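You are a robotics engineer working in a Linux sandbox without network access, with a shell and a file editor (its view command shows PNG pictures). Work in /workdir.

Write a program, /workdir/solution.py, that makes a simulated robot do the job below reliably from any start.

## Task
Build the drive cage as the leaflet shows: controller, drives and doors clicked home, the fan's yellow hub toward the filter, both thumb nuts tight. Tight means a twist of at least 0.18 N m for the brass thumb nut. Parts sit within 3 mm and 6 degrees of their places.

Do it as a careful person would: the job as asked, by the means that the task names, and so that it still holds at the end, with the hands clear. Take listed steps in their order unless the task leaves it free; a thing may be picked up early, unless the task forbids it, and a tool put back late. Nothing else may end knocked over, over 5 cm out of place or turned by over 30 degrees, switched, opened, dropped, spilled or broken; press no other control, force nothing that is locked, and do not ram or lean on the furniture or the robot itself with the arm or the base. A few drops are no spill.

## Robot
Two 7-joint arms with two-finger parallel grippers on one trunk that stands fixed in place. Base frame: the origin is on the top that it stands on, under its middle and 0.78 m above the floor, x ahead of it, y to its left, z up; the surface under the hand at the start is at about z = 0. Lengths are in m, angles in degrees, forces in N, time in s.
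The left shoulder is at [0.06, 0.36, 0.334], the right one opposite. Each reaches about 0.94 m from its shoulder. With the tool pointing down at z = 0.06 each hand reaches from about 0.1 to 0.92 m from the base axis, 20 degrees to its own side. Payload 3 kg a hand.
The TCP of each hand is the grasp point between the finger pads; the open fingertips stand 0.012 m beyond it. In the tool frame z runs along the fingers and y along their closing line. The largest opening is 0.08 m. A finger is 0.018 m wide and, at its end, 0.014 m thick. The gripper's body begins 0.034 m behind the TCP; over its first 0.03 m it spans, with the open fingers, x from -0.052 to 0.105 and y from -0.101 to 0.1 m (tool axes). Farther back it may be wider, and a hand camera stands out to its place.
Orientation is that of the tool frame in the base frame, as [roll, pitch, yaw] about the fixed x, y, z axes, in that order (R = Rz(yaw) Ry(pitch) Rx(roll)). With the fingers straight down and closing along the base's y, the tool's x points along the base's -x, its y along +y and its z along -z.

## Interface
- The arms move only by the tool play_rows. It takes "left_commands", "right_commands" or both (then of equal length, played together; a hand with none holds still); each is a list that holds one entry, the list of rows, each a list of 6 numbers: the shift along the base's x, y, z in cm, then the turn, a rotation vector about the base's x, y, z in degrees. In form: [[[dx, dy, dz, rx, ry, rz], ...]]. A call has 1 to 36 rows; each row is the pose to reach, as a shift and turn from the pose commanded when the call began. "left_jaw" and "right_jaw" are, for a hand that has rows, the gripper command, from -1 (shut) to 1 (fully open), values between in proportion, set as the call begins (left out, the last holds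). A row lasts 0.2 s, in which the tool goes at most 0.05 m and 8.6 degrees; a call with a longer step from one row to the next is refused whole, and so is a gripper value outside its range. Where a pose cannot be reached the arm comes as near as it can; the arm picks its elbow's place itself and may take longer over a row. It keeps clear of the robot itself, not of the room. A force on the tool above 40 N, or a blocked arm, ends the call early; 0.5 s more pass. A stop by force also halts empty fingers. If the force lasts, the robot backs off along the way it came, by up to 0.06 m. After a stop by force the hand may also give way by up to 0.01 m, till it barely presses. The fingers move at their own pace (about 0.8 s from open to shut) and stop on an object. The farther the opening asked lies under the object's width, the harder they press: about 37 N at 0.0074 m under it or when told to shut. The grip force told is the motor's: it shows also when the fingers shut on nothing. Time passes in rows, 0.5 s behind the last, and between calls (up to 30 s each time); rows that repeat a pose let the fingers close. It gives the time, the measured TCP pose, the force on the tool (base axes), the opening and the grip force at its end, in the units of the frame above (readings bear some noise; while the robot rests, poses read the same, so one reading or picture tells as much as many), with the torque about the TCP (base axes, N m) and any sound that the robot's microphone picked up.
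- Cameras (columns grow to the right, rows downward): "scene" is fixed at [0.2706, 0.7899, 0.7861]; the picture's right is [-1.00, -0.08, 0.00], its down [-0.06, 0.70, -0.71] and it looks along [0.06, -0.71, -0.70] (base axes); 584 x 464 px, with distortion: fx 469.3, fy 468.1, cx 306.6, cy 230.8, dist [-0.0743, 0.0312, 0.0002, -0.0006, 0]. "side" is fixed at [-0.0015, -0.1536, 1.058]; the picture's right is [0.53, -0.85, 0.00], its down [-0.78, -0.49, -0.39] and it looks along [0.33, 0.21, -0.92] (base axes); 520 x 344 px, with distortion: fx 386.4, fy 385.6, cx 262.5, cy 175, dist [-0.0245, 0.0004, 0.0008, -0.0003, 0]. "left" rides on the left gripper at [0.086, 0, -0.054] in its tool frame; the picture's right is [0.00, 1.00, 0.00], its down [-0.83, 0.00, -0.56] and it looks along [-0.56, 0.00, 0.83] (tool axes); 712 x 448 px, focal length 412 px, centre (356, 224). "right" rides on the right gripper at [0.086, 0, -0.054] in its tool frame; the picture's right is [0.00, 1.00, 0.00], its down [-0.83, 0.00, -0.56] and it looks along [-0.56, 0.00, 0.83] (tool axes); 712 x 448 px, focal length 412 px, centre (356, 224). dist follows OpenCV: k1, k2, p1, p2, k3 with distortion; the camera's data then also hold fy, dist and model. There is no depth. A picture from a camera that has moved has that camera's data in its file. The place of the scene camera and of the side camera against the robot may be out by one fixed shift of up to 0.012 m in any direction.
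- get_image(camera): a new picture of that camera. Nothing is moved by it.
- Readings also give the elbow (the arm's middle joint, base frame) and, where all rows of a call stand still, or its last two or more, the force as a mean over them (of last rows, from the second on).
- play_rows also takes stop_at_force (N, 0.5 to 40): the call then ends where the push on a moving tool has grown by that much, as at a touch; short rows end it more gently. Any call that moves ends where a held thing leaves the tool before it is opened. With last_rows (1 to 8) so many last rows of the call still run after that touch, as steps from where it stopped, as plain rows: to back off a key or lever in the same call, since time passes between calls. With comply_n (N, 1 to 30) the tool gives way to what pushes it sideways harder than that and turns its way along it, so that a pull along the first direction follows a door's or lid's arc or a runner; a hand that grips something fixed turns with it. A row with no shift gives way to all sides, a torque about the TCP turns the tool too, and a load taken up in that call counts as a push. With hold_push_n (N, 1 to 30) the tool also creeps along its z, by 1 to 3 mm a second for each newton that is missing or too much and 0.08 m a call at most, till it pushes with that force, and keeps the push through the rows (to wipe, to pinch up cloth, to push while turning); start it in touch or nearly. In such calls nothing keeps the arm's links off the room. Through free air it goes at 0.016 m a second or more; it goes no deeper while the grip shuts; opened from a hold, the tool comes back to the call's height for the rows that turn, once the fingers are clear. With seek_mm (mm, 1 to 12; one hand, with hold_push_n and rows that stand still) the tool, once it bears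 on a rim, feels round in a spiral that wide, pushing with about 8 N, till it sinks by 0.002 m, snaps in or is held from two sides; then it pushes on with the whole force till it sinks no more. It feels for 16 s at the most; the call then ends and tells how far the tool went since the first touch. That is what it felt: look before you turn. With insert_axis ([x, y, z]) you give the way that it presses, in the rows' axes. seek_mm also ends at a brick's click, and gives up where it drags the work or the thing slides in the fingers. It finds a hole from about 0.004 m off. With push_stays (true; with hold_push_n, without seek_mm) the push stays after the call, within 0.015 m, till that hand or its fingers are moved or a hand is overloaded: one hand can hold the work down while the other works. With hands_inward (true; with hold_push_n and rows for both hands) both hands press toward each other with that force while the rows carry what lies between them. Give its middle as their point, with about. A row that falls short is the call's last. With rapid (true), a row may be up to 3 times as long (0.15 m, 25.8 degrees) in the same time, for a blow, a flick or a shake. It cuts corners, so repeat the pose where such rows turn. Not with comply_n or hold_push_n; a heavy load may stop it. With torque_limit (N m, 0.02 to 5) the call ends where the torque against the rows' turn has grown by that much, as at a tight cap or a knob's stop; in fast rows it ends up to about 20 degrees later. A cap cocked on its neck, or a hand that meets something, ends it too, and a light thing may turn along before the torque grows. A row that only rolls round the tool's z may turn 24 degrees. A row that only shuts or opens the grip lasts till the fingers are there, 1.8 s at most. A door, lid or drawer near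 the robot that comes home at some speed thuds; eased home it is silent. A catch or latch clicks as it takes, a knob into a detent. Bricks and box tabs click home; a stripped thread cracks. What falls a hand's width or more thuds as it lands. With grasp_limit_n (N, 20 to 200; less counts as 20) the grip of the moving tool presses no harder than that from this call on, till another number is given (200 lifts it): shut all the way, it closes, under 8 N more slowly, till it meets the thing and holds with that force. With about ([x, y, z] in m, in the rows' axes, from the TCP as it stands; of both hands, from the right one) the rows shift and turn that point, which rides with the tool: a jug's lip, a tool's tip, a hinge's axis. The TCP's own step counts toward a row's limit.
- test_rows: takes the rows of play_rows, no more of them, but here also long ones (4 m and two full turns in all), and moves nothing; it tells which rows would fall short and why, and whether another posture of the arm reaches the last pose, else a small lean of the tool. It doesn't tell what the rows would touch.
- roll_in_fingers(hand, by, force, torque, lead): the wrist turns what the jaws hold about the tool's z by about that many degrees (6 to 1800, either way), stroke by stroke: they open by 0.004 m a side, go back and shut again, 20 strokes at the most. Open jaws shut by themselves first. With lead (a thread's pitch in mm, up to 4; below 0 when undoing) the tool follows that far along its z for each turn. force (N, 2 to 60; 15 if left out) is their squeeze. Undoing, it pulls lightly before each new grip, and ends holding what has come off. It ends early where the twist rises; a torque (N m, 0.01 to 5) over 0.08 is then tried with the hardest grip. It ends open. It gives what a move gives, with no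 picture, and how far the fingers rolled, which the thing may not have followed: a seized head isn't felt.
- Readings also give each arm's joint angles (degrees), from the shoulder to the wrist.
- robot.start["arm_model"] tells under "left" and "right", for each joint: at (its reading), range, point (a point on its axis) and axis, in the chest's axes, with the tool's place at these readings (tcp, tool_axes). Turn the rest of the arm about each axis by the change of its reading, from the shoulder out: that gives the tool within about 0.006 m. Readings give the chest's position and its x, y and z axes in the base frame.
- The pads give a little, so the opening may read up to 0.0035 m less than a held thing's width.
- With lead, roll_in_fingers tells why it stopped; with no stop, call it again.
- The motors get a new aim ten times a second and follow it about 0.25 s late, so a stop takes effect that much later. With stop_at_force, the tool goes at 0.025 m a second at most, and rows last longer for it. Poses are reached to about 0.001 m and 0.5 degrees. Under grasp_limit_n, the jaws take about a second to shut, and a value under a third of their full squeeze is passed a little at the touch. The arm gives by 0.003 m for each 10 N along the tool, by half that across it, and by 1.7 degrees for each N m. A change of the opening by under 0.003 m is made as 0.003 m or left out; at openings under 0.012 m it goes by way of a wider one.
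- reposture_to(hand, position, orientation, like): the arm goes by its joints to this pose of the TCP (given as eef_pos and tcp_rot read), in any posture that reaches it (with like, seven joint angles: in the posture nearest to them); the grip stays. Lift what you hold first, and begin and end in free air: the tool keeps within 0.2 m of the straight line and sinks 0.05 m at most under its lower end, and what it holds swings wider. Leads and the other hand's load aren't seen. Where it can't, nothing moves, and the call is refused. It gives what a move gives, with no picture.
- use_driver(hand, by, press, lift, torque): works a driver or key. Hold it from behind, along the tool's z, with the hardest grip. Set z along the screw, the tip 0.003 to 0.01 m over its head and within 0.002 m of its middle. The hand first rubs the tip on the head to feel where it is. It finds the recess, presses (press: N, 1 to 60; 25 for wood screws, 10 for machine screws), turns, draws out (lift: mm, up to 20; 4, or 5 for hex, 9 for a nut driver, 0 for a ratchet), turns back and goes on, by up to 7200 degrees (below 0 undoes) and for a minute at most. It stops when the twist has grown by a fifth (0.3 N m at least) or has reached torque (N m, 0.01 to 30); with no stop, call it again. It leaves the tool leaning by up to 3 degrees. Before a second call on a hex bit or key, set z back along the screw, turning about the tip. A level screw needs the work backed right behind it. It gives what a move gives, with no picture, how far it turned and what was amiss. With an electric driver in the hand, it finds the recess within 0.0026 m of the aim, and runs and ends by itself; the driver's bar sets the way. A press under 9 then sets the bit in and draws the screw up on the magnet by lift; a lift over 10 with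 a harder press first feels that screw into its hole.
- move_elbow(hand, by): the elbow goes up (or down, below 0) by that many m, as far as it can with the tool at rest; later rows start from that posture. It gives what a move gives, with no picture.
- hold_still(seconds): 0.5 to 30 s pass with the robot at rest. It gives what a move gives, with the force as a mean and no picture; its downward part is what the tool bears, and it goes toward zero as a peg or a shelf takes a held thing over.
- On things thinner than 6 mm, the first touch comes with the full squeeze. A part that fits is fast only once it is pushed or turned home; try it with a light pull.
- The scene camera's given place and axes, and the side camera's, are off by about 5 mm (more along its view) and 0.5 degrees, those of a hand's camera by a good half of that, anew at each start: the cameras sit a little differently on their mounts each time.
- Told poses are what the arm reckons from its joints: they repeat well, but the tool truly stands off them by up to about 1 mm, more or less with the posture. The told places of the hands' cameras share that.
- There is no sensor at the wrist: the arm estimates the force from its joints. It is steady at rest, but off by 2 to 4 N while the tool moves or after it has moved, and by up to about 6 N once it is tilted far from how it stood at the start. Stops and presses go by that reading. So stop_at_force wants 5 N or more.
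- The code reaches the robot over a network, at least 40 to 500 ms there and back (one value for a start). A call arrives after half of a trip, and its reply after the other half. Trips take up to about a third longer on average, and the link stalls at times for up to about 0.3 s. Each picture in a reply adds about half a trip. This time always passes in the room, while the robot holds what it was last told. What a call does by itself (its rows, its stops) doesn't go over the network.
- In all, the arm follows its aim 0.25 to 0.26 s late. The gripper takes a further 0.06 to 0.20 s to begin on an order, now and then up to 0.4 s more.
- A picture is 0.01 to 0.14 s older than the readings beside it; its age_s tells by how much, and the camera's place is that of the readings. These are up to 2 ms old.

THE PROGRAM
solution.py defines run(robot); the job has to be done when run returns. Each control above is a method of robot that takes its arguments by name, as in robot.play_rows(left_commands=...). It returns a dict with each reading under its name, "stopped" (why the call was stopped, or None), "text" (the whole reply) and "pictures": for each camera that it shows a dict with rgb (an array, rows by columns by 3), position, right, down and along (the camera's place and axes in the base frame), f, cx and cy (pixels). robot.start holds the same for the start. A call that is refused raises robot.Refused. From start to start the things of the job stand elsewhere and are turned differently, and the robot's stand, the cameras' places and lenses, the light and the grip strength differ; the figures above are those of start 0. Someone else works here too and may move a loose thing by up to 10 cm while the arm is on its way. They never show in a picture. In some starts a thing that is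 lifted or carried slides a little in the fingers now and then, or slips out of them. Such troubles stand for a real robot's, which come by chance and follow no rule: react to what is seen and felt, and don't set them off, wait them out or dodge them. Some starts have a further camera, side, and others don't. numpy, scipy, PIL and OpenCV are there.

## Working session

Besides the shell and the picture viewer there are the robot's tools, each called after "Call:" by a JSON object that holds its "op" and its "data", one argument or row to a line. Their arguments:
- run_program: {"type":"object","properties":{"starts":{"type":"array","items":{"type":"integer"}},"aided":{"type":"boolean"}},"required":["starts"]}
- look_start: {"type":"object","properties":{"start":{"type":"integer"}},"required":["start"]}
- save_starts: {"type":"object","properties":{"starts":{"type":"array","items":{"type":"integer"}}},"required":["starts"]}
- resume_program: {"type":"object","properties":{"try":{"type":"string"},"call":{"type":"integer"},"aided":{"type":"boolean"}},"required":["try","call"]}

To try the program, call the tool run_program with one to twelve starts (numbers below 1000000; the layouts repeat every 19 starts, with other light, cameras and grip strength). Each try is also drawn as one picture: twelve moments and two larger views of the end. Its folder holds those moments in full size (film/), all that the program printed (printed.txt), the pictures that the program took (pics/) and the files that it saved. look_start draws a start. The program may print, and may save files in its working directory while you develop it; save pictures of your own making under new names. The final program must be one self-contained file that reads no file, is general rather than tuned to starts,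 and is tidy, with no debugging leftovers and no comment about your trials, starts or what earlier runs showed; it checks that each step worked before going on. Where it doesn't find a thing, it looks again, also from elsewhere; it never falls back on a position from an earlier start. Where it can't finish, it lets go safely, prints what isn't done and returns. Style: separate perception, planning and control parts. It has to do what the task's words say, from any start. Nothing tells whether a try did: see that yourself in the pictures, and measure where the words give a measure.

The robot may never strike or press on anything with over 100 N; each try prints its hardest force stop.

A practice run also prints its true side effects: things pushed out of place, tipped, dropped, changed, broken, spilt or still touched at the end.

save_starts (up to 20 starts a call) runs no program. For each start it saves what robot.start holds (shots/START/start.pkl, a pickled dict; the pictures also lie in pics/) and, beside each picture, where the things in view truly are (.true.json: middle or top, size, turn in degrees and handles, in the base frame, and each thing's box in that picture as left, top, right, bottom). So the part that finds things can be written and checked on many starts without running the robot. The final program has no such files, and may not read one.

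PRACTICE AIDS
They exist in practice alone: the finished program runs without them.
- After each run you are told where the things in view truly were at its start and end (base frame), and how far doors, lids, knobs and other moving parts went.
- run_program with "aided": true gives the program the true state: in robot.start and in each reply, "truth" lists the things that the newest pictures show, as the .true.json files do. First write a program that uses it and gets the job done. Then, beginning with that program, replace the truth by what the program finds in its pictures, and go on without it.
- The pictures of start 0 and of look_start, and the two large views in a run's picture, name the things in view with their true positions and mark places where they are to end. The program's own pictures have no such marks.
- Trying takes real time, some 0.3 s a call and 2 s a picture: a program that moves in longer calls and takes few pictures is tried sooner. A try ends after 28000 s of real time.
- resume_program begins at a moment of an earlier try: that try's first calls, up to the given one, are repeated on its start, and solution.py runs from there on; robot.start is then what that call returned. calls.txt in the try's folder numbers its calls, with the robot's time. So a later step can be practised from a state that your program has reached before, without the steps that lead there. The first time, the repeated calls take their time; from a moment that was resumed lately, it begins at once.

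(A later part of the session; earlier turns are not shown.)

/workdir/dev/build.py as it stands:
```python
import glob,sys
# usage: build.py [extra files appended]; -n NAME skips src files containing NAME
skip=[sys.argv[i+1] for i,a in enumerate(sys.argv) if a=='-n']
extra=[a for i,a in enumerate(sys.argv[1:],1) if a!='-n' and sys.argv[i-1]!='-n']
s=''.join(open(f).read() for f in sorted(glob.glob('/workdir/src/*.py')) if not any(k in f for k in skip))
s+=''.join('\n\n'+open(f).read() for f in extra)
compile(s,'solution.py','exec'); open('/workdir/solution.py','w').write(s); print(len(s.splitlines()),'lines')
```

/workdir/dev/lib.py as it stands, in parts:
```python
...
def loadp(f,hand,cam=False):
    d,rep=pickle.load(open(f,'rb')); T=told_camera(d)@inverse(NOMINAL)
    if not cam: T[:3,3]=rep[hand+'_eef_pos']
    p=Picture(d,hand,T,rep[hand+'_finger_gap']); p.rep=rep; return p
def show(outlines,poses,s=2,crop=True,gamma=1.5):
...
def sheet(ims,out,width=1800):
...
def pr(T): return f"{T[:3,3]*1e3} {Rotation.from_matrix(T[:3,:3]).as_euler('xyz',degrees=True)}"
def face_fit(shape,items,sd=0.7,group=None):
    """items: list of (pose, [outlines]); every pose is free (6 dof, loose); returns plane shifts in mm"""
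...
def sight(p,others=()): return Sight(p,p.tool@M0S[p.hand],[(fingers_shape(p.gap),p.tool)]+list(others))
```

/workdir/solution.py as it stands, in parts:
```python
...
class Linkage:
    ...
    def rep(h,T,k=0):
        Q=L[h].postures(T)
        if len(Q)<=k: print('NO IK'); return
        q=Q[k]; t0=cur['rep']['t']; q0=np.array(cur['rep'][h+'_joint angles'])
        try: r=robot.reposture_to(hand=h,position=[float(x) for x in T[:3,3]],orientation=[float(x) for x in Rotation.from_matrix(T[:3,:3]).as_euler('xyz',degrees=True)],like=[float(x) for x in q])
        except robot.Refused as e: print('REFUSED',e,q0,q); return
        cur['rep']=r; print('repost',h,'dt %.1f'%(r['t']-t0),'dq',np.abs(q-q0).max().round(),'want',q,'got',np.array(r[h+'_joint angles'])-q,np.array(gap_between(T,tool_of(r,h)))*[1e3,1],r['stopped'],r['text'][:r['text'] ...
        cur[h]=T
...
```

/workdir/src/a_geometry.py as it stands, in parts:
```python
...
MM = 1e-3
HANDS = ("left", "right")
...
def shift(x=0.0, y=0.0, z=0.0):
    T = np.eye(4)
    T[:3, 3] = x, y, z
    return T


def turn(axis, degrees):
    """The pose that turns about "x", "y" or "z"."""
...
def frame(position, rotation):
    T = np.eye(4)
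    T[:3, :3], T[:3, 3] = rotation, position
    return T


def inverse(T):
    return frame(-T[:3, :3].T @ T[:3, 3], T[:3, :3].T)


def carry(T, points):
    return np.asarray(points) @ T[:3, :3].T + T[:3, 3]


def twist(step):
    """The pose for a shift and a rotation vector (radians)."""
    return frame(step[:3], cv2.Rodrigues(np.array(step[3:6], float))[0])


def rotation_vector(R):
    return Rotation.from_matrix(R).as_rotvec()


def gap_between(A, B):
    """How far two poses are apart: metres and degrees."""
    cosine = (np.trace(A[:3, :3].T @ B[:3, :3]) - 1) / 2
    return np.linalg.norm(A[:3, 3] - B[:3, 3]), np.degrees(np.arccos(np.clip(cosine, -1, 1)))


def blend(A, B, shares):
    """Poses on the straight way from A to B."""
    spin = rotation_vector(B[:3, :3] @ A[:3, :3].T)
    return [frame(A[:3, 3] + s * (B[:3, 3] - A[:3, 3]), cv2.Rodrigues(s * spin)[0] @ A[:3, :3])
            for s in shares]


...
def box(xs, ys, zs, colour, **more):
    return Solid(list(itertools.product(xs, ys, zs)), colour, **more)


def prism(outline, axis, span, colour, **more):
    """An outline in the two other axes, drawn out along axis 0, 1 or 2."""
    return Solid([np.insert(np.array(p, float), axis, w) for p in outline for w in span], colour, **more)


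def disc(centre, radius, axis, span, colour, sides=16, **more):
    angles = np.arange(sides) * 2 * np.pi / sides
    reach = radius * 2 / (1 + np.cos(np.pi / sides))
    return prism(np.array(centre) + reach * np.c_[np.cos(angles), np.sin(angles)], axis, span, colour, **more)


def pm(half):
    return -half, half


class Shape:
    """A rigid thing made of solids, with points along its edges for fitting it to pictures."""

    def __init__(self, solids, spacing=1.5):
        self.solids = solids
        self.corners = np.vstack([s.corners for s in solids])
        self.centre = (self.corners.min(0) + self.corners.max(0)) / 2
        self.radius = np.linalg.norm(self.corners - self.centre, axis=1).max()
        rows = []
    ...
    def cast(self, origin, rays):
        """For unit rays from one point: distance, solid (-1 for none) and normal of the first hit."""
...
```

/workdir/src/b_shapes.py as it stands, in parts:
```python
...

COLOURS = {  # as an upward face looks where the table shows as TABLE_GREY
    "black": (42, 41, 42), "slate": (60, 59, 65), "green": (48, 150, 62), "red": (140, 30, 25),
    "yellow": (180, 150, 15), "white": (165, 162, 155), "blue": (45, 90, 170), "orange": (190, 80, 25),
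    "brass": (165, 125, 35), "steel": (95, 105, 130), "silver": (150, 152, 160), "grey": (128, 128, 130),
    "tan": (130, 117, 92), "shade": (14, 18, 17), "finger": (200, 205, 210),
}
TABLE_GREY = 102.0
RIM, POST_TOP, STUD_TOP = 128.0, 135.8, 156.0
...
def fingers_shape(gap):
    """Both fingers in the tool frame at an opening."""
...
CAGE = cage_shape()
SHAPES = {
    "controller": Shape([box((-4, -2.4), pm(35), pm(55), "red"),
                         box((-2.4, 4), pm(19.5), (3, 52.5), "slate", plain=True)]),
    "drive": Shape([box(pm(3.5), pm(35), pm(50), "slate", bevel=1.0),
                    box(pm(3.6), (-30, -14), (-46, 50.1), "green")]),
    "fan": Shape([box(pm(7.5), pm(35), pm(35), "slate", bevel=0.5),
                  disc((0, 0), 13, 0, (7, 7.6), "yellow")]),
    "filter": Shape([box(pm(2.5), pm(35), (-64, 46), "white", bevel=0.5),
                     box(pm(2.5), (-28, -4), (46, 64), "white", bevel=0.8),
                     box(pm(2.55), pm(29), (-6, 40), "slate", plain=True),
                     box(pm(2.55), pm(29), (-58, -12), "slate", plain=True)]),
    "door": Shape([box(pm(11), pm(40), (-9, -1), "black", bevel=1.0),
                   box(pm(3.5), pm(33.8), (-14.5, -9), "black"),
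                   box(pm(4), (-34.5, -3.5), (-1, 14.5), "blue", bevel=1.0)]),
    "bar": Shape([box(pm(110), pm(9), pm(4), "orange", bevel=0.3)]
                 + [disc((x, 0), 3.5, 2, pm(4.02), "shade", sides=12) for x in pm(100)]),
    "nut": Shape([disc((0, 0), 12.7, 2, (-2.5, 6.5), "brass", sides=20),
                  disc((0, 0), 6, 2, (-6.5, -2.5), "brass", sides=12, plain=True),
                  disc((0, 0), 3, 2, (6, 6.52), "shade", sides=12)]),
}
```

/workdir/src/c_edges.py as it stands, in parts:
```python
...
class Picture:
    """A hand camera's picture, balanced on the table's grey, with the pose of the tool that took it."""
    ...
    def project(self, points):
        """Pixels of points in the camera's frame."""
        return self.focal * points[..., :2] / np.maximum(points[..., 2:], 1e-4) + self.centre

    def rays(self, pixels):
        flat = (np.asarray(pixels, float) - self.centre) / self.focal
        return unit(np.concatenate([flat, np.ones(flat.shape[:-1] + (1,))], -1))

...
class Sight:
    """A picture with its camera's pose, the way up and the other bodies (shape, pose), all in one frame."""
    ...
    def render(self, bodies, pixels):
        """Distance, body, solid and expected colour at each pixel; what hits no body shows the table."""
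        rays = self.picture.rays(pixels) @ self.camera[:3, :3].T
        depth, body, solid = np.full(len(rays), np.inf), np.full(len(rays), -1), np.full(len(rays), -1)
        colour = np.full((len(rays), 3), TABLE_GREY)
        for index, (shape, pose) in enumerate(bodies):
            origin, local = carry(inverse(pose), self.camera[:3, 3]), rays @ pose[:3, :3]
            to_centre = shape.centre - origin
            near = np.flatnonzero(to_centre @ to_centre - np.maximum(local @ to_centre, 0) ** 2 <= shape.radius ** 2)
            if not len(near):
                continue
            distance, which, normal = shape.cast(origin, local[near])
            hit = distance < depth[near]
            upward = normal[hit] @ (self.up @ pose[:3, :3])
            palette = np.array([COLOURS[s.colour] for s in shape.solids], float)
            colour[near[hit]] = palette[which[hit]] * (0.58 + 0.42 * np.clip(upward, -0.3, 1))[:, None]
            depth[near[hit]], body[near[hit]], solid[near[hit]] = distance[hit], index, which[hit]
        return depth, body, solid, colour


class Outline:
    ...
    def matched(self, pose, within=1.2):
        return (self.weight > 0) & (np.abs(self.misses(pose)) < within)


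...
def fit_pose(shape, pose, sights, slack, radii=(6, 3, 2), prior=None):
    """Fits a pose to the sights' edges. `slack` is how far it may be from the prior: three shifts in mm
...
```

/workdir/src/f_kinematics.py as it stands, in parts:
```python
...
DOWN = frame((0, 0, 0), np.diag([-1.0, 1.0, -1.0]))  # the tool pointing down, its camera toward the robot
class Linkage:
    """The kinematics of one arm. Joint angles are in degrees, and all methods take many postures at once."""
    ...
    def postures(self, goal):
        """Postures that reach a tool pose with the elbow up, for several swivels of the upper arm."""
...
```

View /workdir/v/a.png

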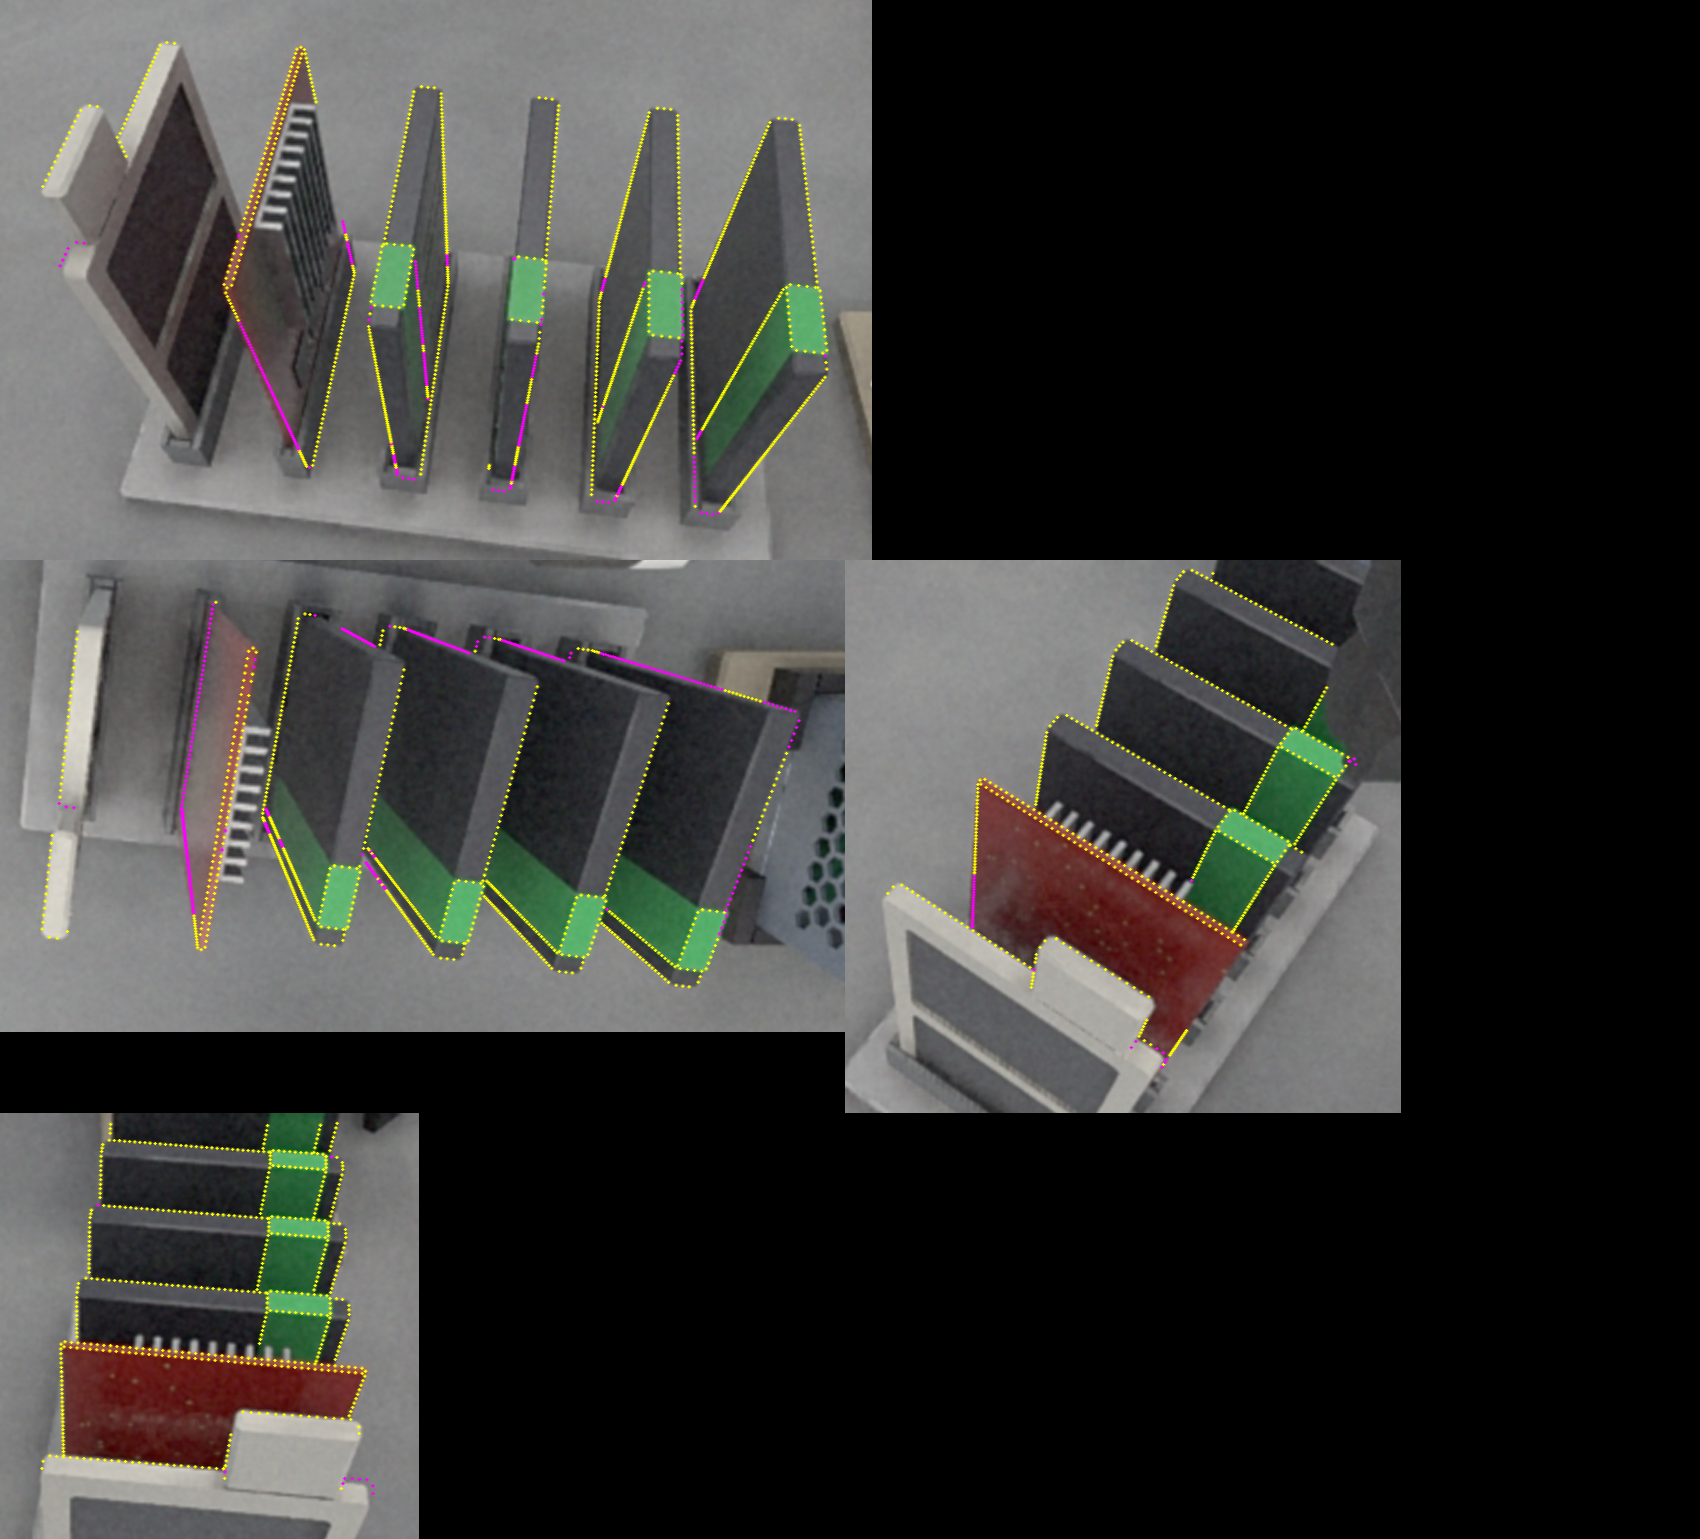

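```bash
cd /workdir && cat >> dev/lib.py <<'EOF'
def colours(shape,pose,sights):
    acc={}
    for s in sights:
        p=s.picture; c=p.project(carry(inverse(s.camera)@pose,shape.corners)); lo=np.maximum(c.min(0),0).astype(int); hi=np.minimum(c.max(0),p.size-1).astype(int)
        if (hi<=lo).any(): continue
        px=np.stack(np.meshgrid(np.arange(lo[0],hi[0]),np.arange(lo[1],hi[1])),-1).reshape(-1,2)
        d,b,so,col=s.render([(shape,pose)]+s.others,px); k=b==0
        _,_,n=shape.cast(carry(inverse(pose),s.camera[:3,3]),p.rays(px[k])@s.camera[:3,:3].T@pose[:3,:3]); up=np.round(n@pose[2,:3]*2)/2
        v=p.rgb[px[k,1],px[k,0]]; nm=np.array([x.colour for x in shape.solids])[so[k]]
        for key in set(zip(nm,up)):
            m=(nm==key[0])&(up==key[1])
            if m.sum()>25: acc.setdefault((str(key[0]),float(key[1])+0),[]).append(np.median(v[m],0))
    for k in sorted(acc): print('     ',k,np.median(acc[k],0).round(),np.min(acc[k],0).round(),np.max(acc[k],0).round())
EOF
sed -i 's/box(pm(2.5), (-28, -4), (46, 64)/box(pm(2.5), (-30, -6), (46, 64)/' src/b_shapes.py
cat > /tmp/a.py <<'EOF'
exec(open('/workdir/dev/lib.py').read())
P=lambda c,yaw: shift(*c)@turn('z',yaw)
L=lambda n,ks,h: [loadp(f'runs/003_start0/{n}{k}.pkl',h) for k in ks]
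rack=L('rack',range(7),'left'); ims=[]
def go(n,T,ps,show_=(0,),sl=(3,3,3,1,1,2),oth=(),s=2.5):
    S=[sight(p,oth) for p in ps]; f=fit_pose(SHAPES[n],T,S,sl,(6,4,3,2)); print(n,pr(f.pose),round(f.support,2),f.count)
    if n!='nut': face_fit(SHAPES[n],[(f.pose,f.outlines)])
    colours(SHAPES[n],f.pose,S); ims.extend(show([f.outlines[k]],[f.pose],s=s) for k in show_); return f
go('filter',P([0.377, 0.466, 0.072],-97),rack,(4,))
colours(SHAPES['drive'],P([.35804,.31156,.05816],-97.2),[sight(p) for p in rack[:3]])
colours(SHAPES['controller'],P([.37247,.42897,.06322],-97.2)@turn('y',-1),[sight(p) for p in rack])
go('fan',P([0.305, -0.248, 0.043],-73),L('fan',range(4),'right'),(0,1,2,3),s=2)
go('bar',P([0.463, -0.129, 0.019],-96),L('bar',range(3),'right'),(0,),s=2)
go('nut',P([0.532, -0.161, 0.0065],0),[loadp('runs/003_start0/nut.pkl','right')],s=4,sl=(3,3,.1,.1,.1,.1))
for k,(c,yaw) in enumerate((([0.229, 0.133, 0.011],138),([0.512, 0.17, 0.011],-63),([0.466, 0.066, 0.011],-8))):
    ps=L('door',range(2),'left'); best=max((fit_pose(SHAPES['door'],P(c,yaw+a)@turn('y',t),[sight(p) for p in ps],(3,3,1,1,1,3)) for a in (0,90,180,270) for t in (90,-90)),key=lambda f:f.count)
    if best.count>50: go('door',best.pose,ps,[i for i in (0,1) if len(best.outlines[i].ids)>50],s=3)
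colours(CAGE,shift(.34,.1304)@turn('z',-90.08),[sight(loadp(f'runs/004_start0/lcage{k}.pkl','left')) for k in (0,1,2,3)])
sheet(ims,'v/a.png',1700)
EOF
python3 /tmp/a.py
```

```text
filter [377.98 466.81  71.42] [ -1.31   0.03 -97.13] 0.89 333
    0 white [-1.  0.  0.] 2.50 -> 2.40 (0.39)
    0 white [ 0. -1.  0.] 35.00 -> 35.68 (0.48)
    0 white [0. 0. 1.] 46.00 -> 45.76 (0.49)
    0 white [1. 0. 0.] 2.50 -> 2.54 (0.40)
    1 white [-1.  0.  0.] 2.50 -> 2.55 (0.39)
    1 white [ 0. -1.  0.] 30.00 -> 29.61 (0.43)
    1 white [ 0.  0. -1.] -46.00 -> -45.55 (0.52)
    1 white [0. 0. 1.] 64.00 -> 64.67 (0.46)
    1 white [0. 1. 0.] -6.00 -> -5.63 (0.42)
    1 white [1. 0. 0.] 2.50 -> 2.34 (0.37)
      ('slate', 0.0) [22. 18. 19.] [21. 16. 17.] [81. 77. 73.]
      ('white', 0.0) [73. 65. 63.] [71. 63. 60.] [139. 137. 130.]
      ('white', 1.0) [167. 162. 152.] [145. 143. 135.] [191. 186. 174.]
      ('green', 0.0) [26. 54. 31.] [26. 53. 31.] [26. 55. 32.]
      ('green', 1.0) [ 57. 144.  73.] [ 50. 131.  66.] [ 58. 147.  75.]
      ('slate', 0.0) [34. 35. 36.] [24. 24. 26.] [34. 35. 36.]
      ('slate', 1.0) [59. 60. 62.] [44. 45. 48.] [59. 61. 63.]
      ('red', 0.0) [59. 45. 45.] [39. 26. 25.] [88. 65. 64.]
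      ('red', 1.0) [111.  41.  38.] [97. 37. 35.] [132.  61.  58.]
      ('slate', 0.0) [31. 30. 30.] [28. 26. 26.] [52. 47. 46.]
      ('slate', 1.0) [62. 58. 59.] [49. 42. 39.] [88. 84. 85.]
fan [ 304.42 -247.46   43.05] [ -0.9    1.14 -72.98] 0.58 403
    0 slate [-1.  0.  0.] 7.50 -> 7.53 (0.43)
    0 slate [ 0. -1.  0.] 35.00 -> 35.11 (0.27)
    0 slate [0. 0. 1.] 35.00 -> 35.18 (0.57)
    0 slate [0. 1. 0.] 35.00 -> 34.91 (0.29)
    0 slate [1. 0. 0.] 7.50 -> 7.69 (0.44)
    1 yellow [ 0.   -0.98 -0.2 ] 12.87 -> 12.61 (0.35)
    1 yellow [ 0.    0.56 -0.83] 12.87 -> 12.89 (0.39)
    1 yellow [ 0.    0.83 -0.56] 12.87 -> 12.84 (0.35)
    1 yellow [ 0.    0.98 -0.2 ] 12.87 -> 12.65 (0.32)
    1 yellow [0.   0.98 0.2 ] 12.87 -> 12.73 (0.30)
    1 yellow [1. 0. 0.] 7.60 -> 7.44 (0.51)
    1 yellow [ 0.   -0.98  0.2 ] 12.87 -> 12.60 (0.34)
    1 yellow [ 0.   -0.83 -0.56] 12.87 -> 12.76 (0.36)
    1 yellow [ 0.   -0.56 -0.83] 12.87 -> 12.88 (0.39)
    1 yellow [ 0.   -0.2  -0.98] 12.87 -> 12.91 (0.41)
    1 yellow [ 0.    0.2  -0.98] 12.87 -> 12.87 (0.41)
      ('slate', 0.0) [34. 34. 36.] [19. 20. 22.] [54. 54. 55.]
      ('slate', 1.0) [45. 44. 45.] [40. 39. 43.] [74. 71. 71.]
      ('yellow', 0.0) [80. 68.  9.] [80. 68.  9.] [80. 68.  9.]
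bar [ 463.16 -128.66   19.34] [ -0.57   0.08 -96.07] 0.9 1005
    0 orange [-1.  0.  0.] 110.00 -> 109.96 (0.33)
    0 orange [ 0. -1.  0.] 9.00 -> 9.02 (0.22)
    0 orange [ 0.  0. -1.] 4.00 -> 3.88 (0.47)
    0 orange [0. 0. 1.] 4.00 -> 4.07 (0.38)
    0 orange [0. 1. 0.] 9.00 -> 9.01 (0.22)
    0 orange [1. 0. 0.] 110.00 -> 110.11 (0.23)
    1 shade [-0.97 -0.26  0.  ] 100.03 -> 100.07 (0.36)
    1 shade [-0.97  0.26  0.  ] 100.03 -> 100.03 (0.36)
    1 shade [ 0.71 -0.71  0.  ] -67.27 -> -67.47 (0.37)
    1 shade [0.71 0.71 0.  ] -67.27 -> -67.48 (0.37)
    1 shade [ 0.97 -0.26  0.  ] -93.15 -> -93.36 (0.37)
    1 shade [0.97 0.26 0.  ] -93.15 -> -93.34 (0.37)
    1 shade [-0.71 -0.71  0.  ] 74.15 -> 74.10 (0.36)
    1 shade [-0.71  0.71  0.  ] 74.15 -> 74.15 (0.36)
    1 shade [-0.26 -0.97  0.  ] 29.32 -> 29.19 (0.35)
    1 shade [-0.26  0.97  0.  ] 29.32 -> 29.18 (0.35)
    1 shade [0. 0. 1.] 4.02 -> 3.80 (0.44)
    1 shade [ 0.26 -0.97  0.  ] -22.44 -> -22.67 (0.35)
    1 shade [0.26 0.97 0.  ] -22.44 -> -22.61 (0.35)
    2 shade [-0.97 -0.26  0.  ] -93.15 -> -93.31 (0.27)
    2 shade [-0.97  0.26  0.  ] -93.15 -> -93.28 (0.25)
    2 shade [ 0.71 -0.71  0.  ] 74.15 -> 74.16 (0.27)
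    2 shade [0.71 0.71 0.  ] 74.15 -> 74.18 (0.27)
    2 shade [ 0.97 -0.26  0.  ] 100.03 -> 100.04 (0.27)
    2 shade [0.97 0.26 0.  ] 100.03 -> 100.05 (0.27)
    2 shade [-0.71 -0.71  0.  ] -67.27 -> -67.42 (0.27)
    2 shade [-0.71  0.71  0.  ] -67.27 -> -67.39 (0.27)
    2 shade [-0.26 -0.97  0.  ] -22.44 -> -22.52 (0.27)
    2 shade [-0.26  0.97  0.  ] -22.44 -> -22.53 (0.27)
    2 shade [0. 0. 1.] 4.02 -> 4.05 (0.39)
    2 shade [ 0.26 -0.97  0.  ] 29.32 -> 29.36 (0.25)
    2 shade [0.26 0.97 0.  ] 29.32 -> 29.26 (0.27)
      ('orange', 0.0) [77. 43. 30.] [74. 41. 27.] [79. 45. 34.]
      ('orange', 1.0) [182.  90.  48.] [142.  66.  29.] [197.  96.  49.]
      ('shade', 1.0) [39. 12.  6.] [31.  8.  3.] [40. 15.  9.]
nut [ 532.04 -161.1     6.5 ] [0. 0. 0.] 0.81 59
      ('brass', 0.0) [68. 56. 34.] [68. 56. 34.] [68. 56. 34.]
      ('brass', 1.0) [91. 73. 28.] [91. 73. 28.] [91. 73. 28.]
      ('shade', 1.0) [32. 26. 10.] [32. 26. 10.] [32. 26. 10.]
door [512.33 170.19  10.35] [144.33 -87.92 -28.84] 0.77 227
    0 black [ 0. -1.  0.] 40.00 -> 40.03 (0.43)
    0 black [ 0.  0. -1.] 9.00 -> 8.71 (0.35)
    0 black [0. 0. 1.] -1.00 -> -0.86 (0.37)
    0 black [0. 1. 0.] 40.00 -> 39.44 (0.46)
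    1 black [ 0.  0. -1.] 14.50 -> 14.52 (0.34)
    1 black [0. 1. 0.] 33.80 -> 34.14 (0.49)
    2 blue [ 0. -1.  0.] 34.50 -> 34.23 (0.41)
    2 blue [ 0.  0. -1.] 1.00 -> 1.23 (0.37)
    2 blue [0. 0. 1.] 14.50 -> 14.32 (0.36)
      ('black', 0.0) [42. 41. 41.] [41. 40. 40.] [43. 41. 42.]
      ('black', 1.0) [37. 36. 36.] [34. 33. 33.] [40. 39. 39.]
      ('blue', 1.0) [ 37.  69. 123.] [ 29.  58. 104.] [ 46.  81. 141.]
door [467.1   66.72  12.07] [ -27.69  -88.   -162.48] 0.68 154
    0 black [-1.  0.  0.] 11.00 -> 10.90 (0.60)
    0 black [ 0. -1.  0.] 40.00 -> 40.13 (0.43)
    0 black [ 0.  0. -1.] 9.00 -> 8.67 (0.37)
    0 black [0. 0. 1.] -1.00 -> -1.06 (0.38)
    0 black [0. 1. 0.] 40.00 -> 40.04 (0.63)
    1 black [ 0. -1.  0.] 33.80 -> 34.20 (0.52)
    1 black [ 0.  0. -1.] 14.50 -> 14.62 (0.39)
    2 blue [ 0. -1.  0.] 34.50 -> 34.32 (0.49)
    2 blue [ 0.  0. -1.] 1.00 -> 0.87 (0.39)
    2 blue [0. 0. 1.] 14.50 -> 14.20 (0.38)
    2 blue [0. 1. 0.] -3.50 -> -3.15 (0.49)
    2 blue [1. 0. 0.] 4.00 -> 4.16 (0.61)
      ('black', 0.0) [25. 25. 27.] [18. 18. 20.] [32. 32. 34.]
      ('black', 1.0) [31. 30. 31.] [24. 23. 24.] [39. 37. 38.]
      ('blue', 0.0) [37. 47. 65.] [32. 33. 38.] [41. 60. 92.]
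      ('blue', 1.0) [ 42.  85. 154.] [ 42.  85. 154.] [ 42.  85. 154.]
      ('black', -0.5) [16. 16. 20.] [16. 16. 20.] [16. 16. 20.]
      ('black', 0.0) [15. 16. 13.] [14. 14. 12.] [17. 20. 16.]
      ('black', 0.5) [30. 30. 29.] [25. 25. 24.] [34. 35. 33.]
      ('black', 1.0) [49. 48. 48.] [43. 41. 41.] [55. 54. 54.]
      ('green', 0.0) [17. 46. 23.] [14. 41. 21.] [21. 60. 29.]
      ('green', 0.5) [ 48. 110.  60.] [ 43. 105.  55.] [ 50. 119.  63.]
      ('red', 0.0) [45. 14. 14.] [33. 11. 10.] [50. 16. 14.]
      ('red', 0.5) [109.  37.  34.] [104.  30.  28.] [117.  45.  42.]
      ('shade', 0.0) [20. 25. 22.] [ 9. 16. 12.] [23. 29. 27.]
      ('shade', 1.0) [19. 27. 22.] [10. 21. 14.] [20. 27. 23.]
      ('silver', 0.0) [95. 95. 96.] [89. 90. 91.] [124. 123. 123.]
      ('silver', 1.0) [113. 109. 111.] [89. 92. 93.] [128. 125. 124.]
      ('steel', 0.0) [55. 61. 69.] [42. 47. 54.] [68. 72. 76.]
      ('steel', 1.0) [111. 116. 126.] [ 97. 101. 108.] [117. 125. 133.]
      ('tan', 0.0) [71. 66. 58.] [64. 59. 52.] [78. 73. 63.]
      ('tan', 1.0) [88. 81. 67.] [76. 70. 59.] [90. 82. 68.]
      ('white', 0.0) [54. 53. 49.] [48. 47. 43.] [63. 62. 57.]
      ('white', 0.5) [166. 162. 153.] [150. 147. 137.] [180. 175. 162.]
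      ('yellow', 0.0) [57. 47. 11.] [51. 42.  8.] [71. 59. 13.]
      ('yellow', 0.5) [162. 138.  34.] [147. 124.  30.] [176. 150.  39.]
```

View /workdir/v/a.png

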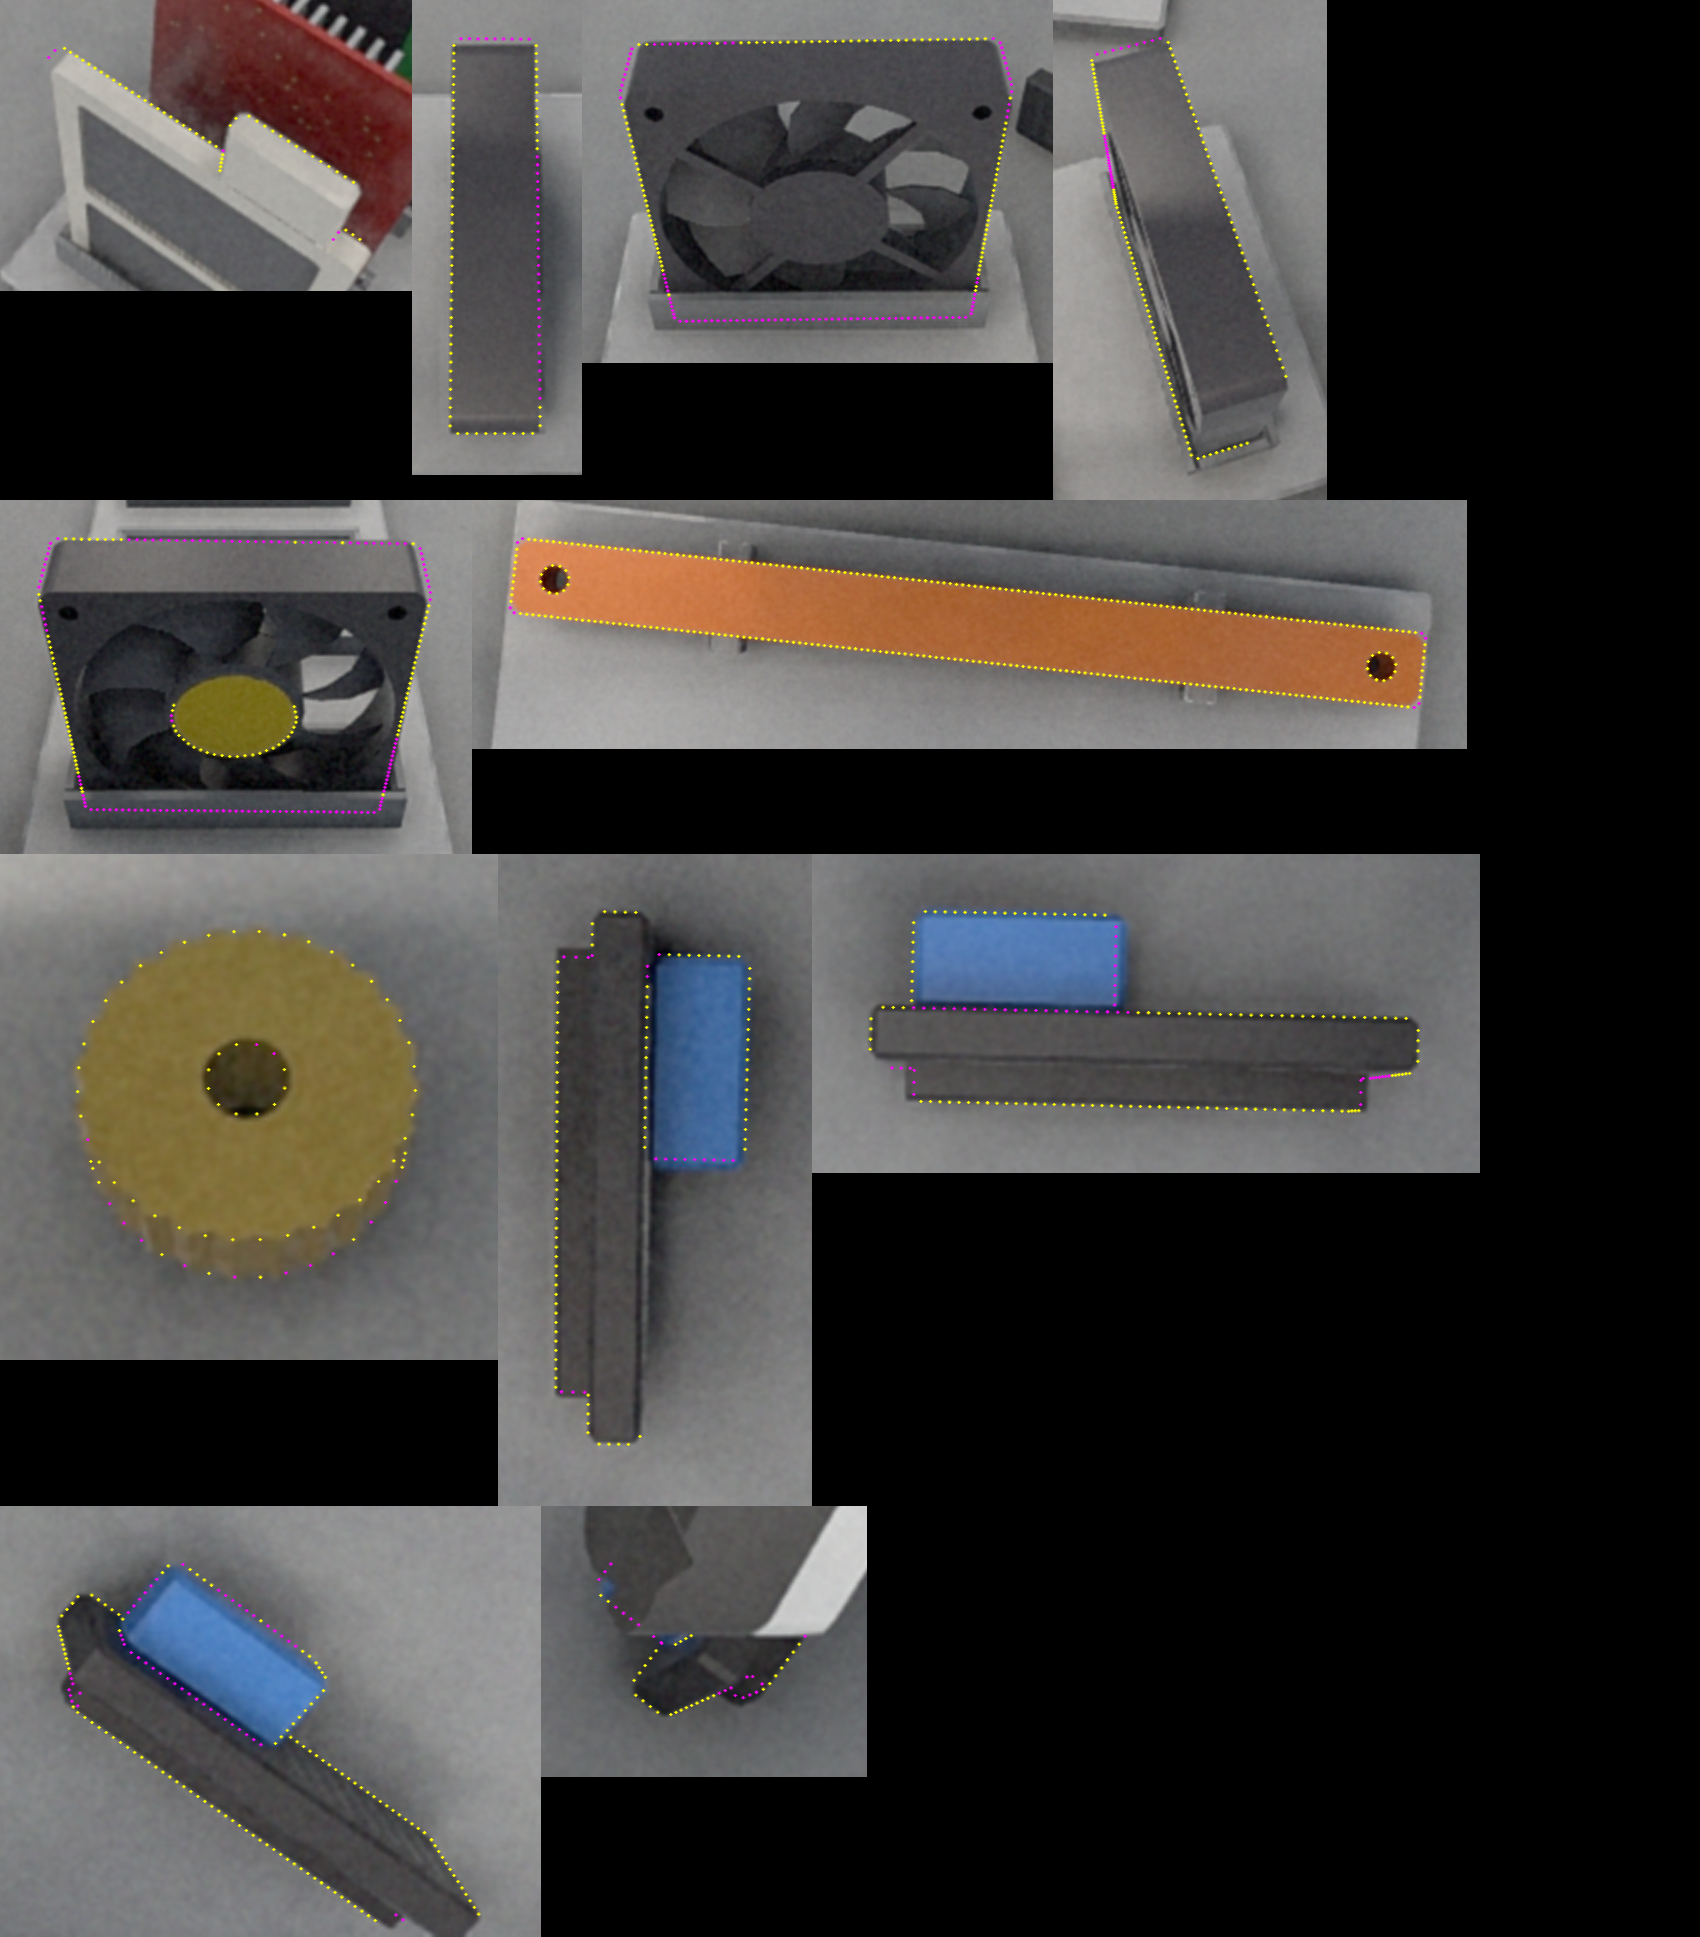

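```bash
cd /workdir && python3 - <<'EOF'
s=open('src/b_shapes.py').read()
a=s.index('COLOURS = {'); b=s.index('TABLE_GREY = 102')
s=s[:a]+'''COLOURS = {  # as an upward face looks where the table shows as TABLE_GREY
    "black": (42, 41, 42), "slate": (58, 58, 61), "green": (54, 138, 68), "red": (120, 38, 34),
    "yellow": (170, 145, 28), "white": (180, 175, 165), "blue": (42, 85, 154), "orange": (180, 86, 42),
    "brass": (120, 95, 35), "steel": (111, 116, 128), "silver": (150, 150, 152), "grey": (128, 128, 130),
    "tan": (100, 92, 75), "shade": (19, 24, 21), "finger": (200, 205, 210),
}
'''+s[b:]
a=s.index('SHAPES = {')
s=s[:a]+'''SHAPES = {
    "controller": Shape([box((-4, -2.4), pm(35), pm(55), "red"),
                         box((-2.4, 4), pm(19.5), (3, 52.5), "slate", plain=True)]),
    "drive": Shape([box(pm(3.5), pm(35), pm(50), "slate", bevel=1.0),
                    box(pm(3.6), (-30, -14), (-46, 50.05), "green")]),
    "fan": Shape([prism(clipped(35, 35, 1.8), 0, pm(7.5), "slate", bevel=0.3),
                  disc((0, 0), 12.9, 0, (7, 7.55), "yellow")]),
    "filter": Shape([box(pm(2.5), pm(34), (-64, 45.8), "white", bevel=0.5),
                     box(pm(2.5), (-29, -5), (45.8, 64.5), "white", bevel=0.8),
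                     box(pm(2.55), pm(29), (-6, 40), "slate", plain=True),
                     box(pm(2.55), pm(29), (-58, -12), "slate", plain=True)]),
    "door": Shape([box(pm(11), pm(40), (-8.7, -0.9), "black", bevel=1.0),
                   box(pm(3.5), pm(34.7), (-14.5, -8.7), "black"),
                   box(pm(4), (-34.3, -2.3), (-0.9, 14.4), "blue", bevel=1.0)]),
    "bar": Shape([prism(clipped(110, 9, 1.2), 2, pm(4), "orange", bevel=0.3)]
                 + [disc((x, 0), 3.4, 2, pm(4.02), "shade", sides=12) for x in pm(100)]),
    "nut": Shape([disc((0, 0), 12.8, 2, (-2.5, 6.5), "brass", sides=20),
                  disc((0, 0), 6, 2, (-6.5, -2.5), "brass", sides=12, plain=True),
                  disc((0, 0), 3.3, 2, (6, 6.52), "shade", sides=12)]),
}
'''
open('src/b_shapes.py','w').write(s)
s=open('src/a_geometry.py').read()
s=s.replace('''class Shape:''','''def clipped(a, b, corner):
    """The outline of a rectangle with half sides a and b and cut corners."""
    return [(s * (a - c), t * (b - corner + c)) for s in (-1, 1) for t in (-1, 1) for c in (0, corner)]


class Shape:''')
open('src/a_geometry.py','w').write(s)
s=open('src/c_edges.py').read()
s=s.replace('(0.58 + 0.42 * np.clip(upward, -0.3, 1))','(0.5 + 0.5 * np.clip(upward, -0.2, 1))')
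open('src/c_edges.py','w').write(s)
EOF
cat > dev/exp.py <<'EOF'
import pickle,time
np.set_printoptions(precision=2,suppress=True,linewidth=170)
def tool_of(rep,hand): return frame(rep[hand+'_eef_pos'],Rotation.from_euler('xyz',rep[hand+'_tcp_rot'],degrees=True).as_matrix())
def pr(T): return f"{T[:3,3]*1e3} {Rotation.from_matrix(T[:3,:3]).as_euler('xyz',degrees=True)}"
NOMINAL=frame((0.086,0,-0.054),Rotation.from_euler('xyz',[-34.23,0,90],degrees=True).as_matrix())
M0S={'left':shift(-.0005,.0041,.0009)@NOMINAL@twist([0,0,0,*np.radians([.06,0,0])]),'right':shift(-.0019,-.0013,-.003)@NOMINAL@twist([0,0,0,*np.radians([-.07,-.03,-.03])])}
C0=shift(.34,.1304)@turn('z',-90.08)
P=lambda x,y,z,yaw=0,lean=0: shift(x,y,z)@turn('z',yaw)@turn('y',lean)@DOWN
class X:
    def __init__(s,robot):
        s.r=robot; s.rep=robot.start; st=robot.start; chest=frame(st['chest position'],np.array(st['chest axes']).T)
        s.L={h:Linkage(st['arm_model'][h],chest) for h in HANDS}; s.cmd={h:tool_of(st,h) for h in HANDS}; s.n=0
    def took(s,h,r,T,say=''):
        s.rep=r; s.cmd[h]=tool_of(r,h) if r['stopped'] else T
        head=r['text'][:r['text'].index('t: ')].strip(); extra={k:v for k,v in r.items() if k not in s.r.start and k not in('truth',) and 'joints allow' not in k}
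        if say or r['stopped'] or head or extra: print(f"[{r['t']:.0f}]",say,'tcp',carry(inverse(C0),r[h+'_eef_pos'])*1e3,'F',r[h+'_force'],'M',r[h+'_torque'],'gap',r[h+'_finger_gap'],r[h+'_grasp_force'],'|',head or r['stopped'] or '',extra or '')
        return r
    def go(s,h,T,k=0):
        q=s.L[h].postures(T)[k]
        return s.took(h,s.r.reposture_to(hand=h,position=[float(x) for x in T[:3,3]],orientation=[float(x) for x in Rotation.from_matrix(T[:3,:3]).as_euler('xyz',degrees=True)],like=[float(x) for x in q]),T)
    def mv(s,h,T=None,step=.04,jaw=None,hold=1,say='',**kw):
        A=s.cmd[h]; T=A if T is None else T; d,a=gap_between(A,T); n=int(max(1,np.ceil(d/step),np.ceil(a/8))); ps=blend(A,T,np.minimum(1,(np.arange(n+hold)+1)/n))
        rows=[[float(x) for x in np.r_[(p[:3,3]-A[:3,3])*100,np.degrees(rotation_vector(p[:3,:3]@A[:3,:3].T))]] for p in ps]
        if jaw is not None: kw[h+'_jaw']=float(max(-1,jaw/.04-1))
        return s.took(h,s.r.play_rows(**{h+'_commands':[rows]},**kw),T,say)
    def up(s,h,dz,**kw): return s.mv(h,shift(0,0,dz)@s.cmd[h],**kw)
    def view(s,h,target,dist,yaw=0,pitch=0):
        R=P(0,0,0,yaw,34.2-pitch); c=(R@NOMINAL); return frame(np.array(target)-dist*c[:3,2]-c[:3,3],R[:3,:3])
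    def pic(s,h,name=None):
        r=s.r.get_image(camera=h); s.rep=r; d=r['pictures'][h]
        if name: pickle.dump((d,{k:v for k,v in r.items() if k!='pictures'}),open(name+'.pkl','wb'))
        U,_,W=np.linalg.svd(np.array([d['right'],d['down'],d['along']],float).T); T=frame(r[h+'_eef_pos'],U@W@NOMINAL[:3,:3].T)
        return Picture(d,h,T,r[h+'_finger_gap'])
    def sight(s,p,others=()): return Sight(p,p.tool@M0S[p.hand],[(fingers_shape(p.gap),p.tool)]+list(others))
    def truth(s,name):
        return [(np.round(carry(inverse(C0),t['centre'])*1e3,1).tolist(),t['yaw'],t['tilt']) for t in s.rep.get('truth',[]) if name in t['name'] and abs(t['centre'][1]-.13)<.13 and abs(t['centre'][0]-.34)<.06]
EOF
cat > /tmp/e.py <<'EOF'
def run(robot):
    x=X(robot); Q=lambda c,yaw: shift(*c)@turn('z',yaw)
    G=lambda dx,dy,dz: shift(dx*MM,dy*MM,dz*MM)@turn('z',90)@DOWN
    x.go('right',x.view('right',(.34,.16,.17),.33,90,55))
    jobs=[('controller','controller',Q([.37247,.42897,.06322],-97.2)@turn('y',-1),G(0,0,46),-76+3.2,55,'left'),
          ('drive','slim',Q([.369,.40101,.05816],-97),G(0,0,41),-50,50,'left')]
    for n,tn,T,g,sx,half,h in jobs:
        x.mv(h,jaw=.024); x.go(h,shift(0,0,.2)@T@g); x.mv(h,T@g@shift(0,0,-.03)); x.mv(h,T@g,step=.01,stop_at_force=8); x.mv(h,jaw=0,hold=4,say='grip '+n)
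        x.mv(h,T@g@shift(0,0,-.04),step=.02,say='lifted'); x.up(h,.16)
        hov=C0@shift(sx*MM,0,(128+half+10)*MM); x.go(h,shift(0,0,.06)@hov@g); x.mv(h,hov@g,say='hover')
        ps=[x.pic(h,n+'_own'),x.pic('right',n+'_obs')]; tool=ps[0].tool
        S=[x.sight(p,[(CAGE,C0),(fingers_shape(ps[0].gap),tool)]) for p in ps]
        f=fit_pose(SHAPES[n],tool@inverse(g),S,(3,3,3,2,2,2),(8,4,3,2)); print('in cage',pr(inverse(C0)@f.pose),f.support,[int(o.matched(f.pose).sum()) for o in f.outlines],f.spread*1e3,x.truth(tn))
        g2=inverse(f.pose)@tool; print('grip',pr(inverse(g)@g2))
        x.mv(h,C0@shift(sx*MM,0,(128+half+3)*MM)@g2,say='aligned')
        for dz in (-8,-30,-60):
            r=x.mv(h,C0@shift(sx*MM,0,(128+half+dz)*MM)@g2,step=.005,stop_at_force=12,say=f'in {dz}')
            if r['stopped']: break
        r=x.mv(h,C0@shift(sx*MM,0,(128-half+8)*MM)@g2,step=.005,stop_at_force=12,say='deep')
        x.pic('right',n+'_deep'); print(x.truth(tn))
        x.mv(h,jaw=.016,hold=3,say='open'); x.up(h,.04); x.pic(h,n+'_rel'); print('released',x.truth(tn))
        x.mv(h,C0@shift(sx*MM,0,.16)@G(0,0,0),jaw=0,hold=3)
        x.mv(h,C0@shift(sx*MM,0,.125)@G(0,0,0),step=.003,stop_at_force=6,say='touch')
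        for k in range(9):
            r=x.up(h,-.0015,hold=3,say='push')
            if r[h+'_force'][2]>28: break
        x.up(h,.07,say='up'); x.pic(h,n+'_end'); print('end',x.truth(tn)); x.up(h,.1)
EOF
python3 dev/build.py dev/exp.py /tmp/e.py
```

```text
599 lines
```

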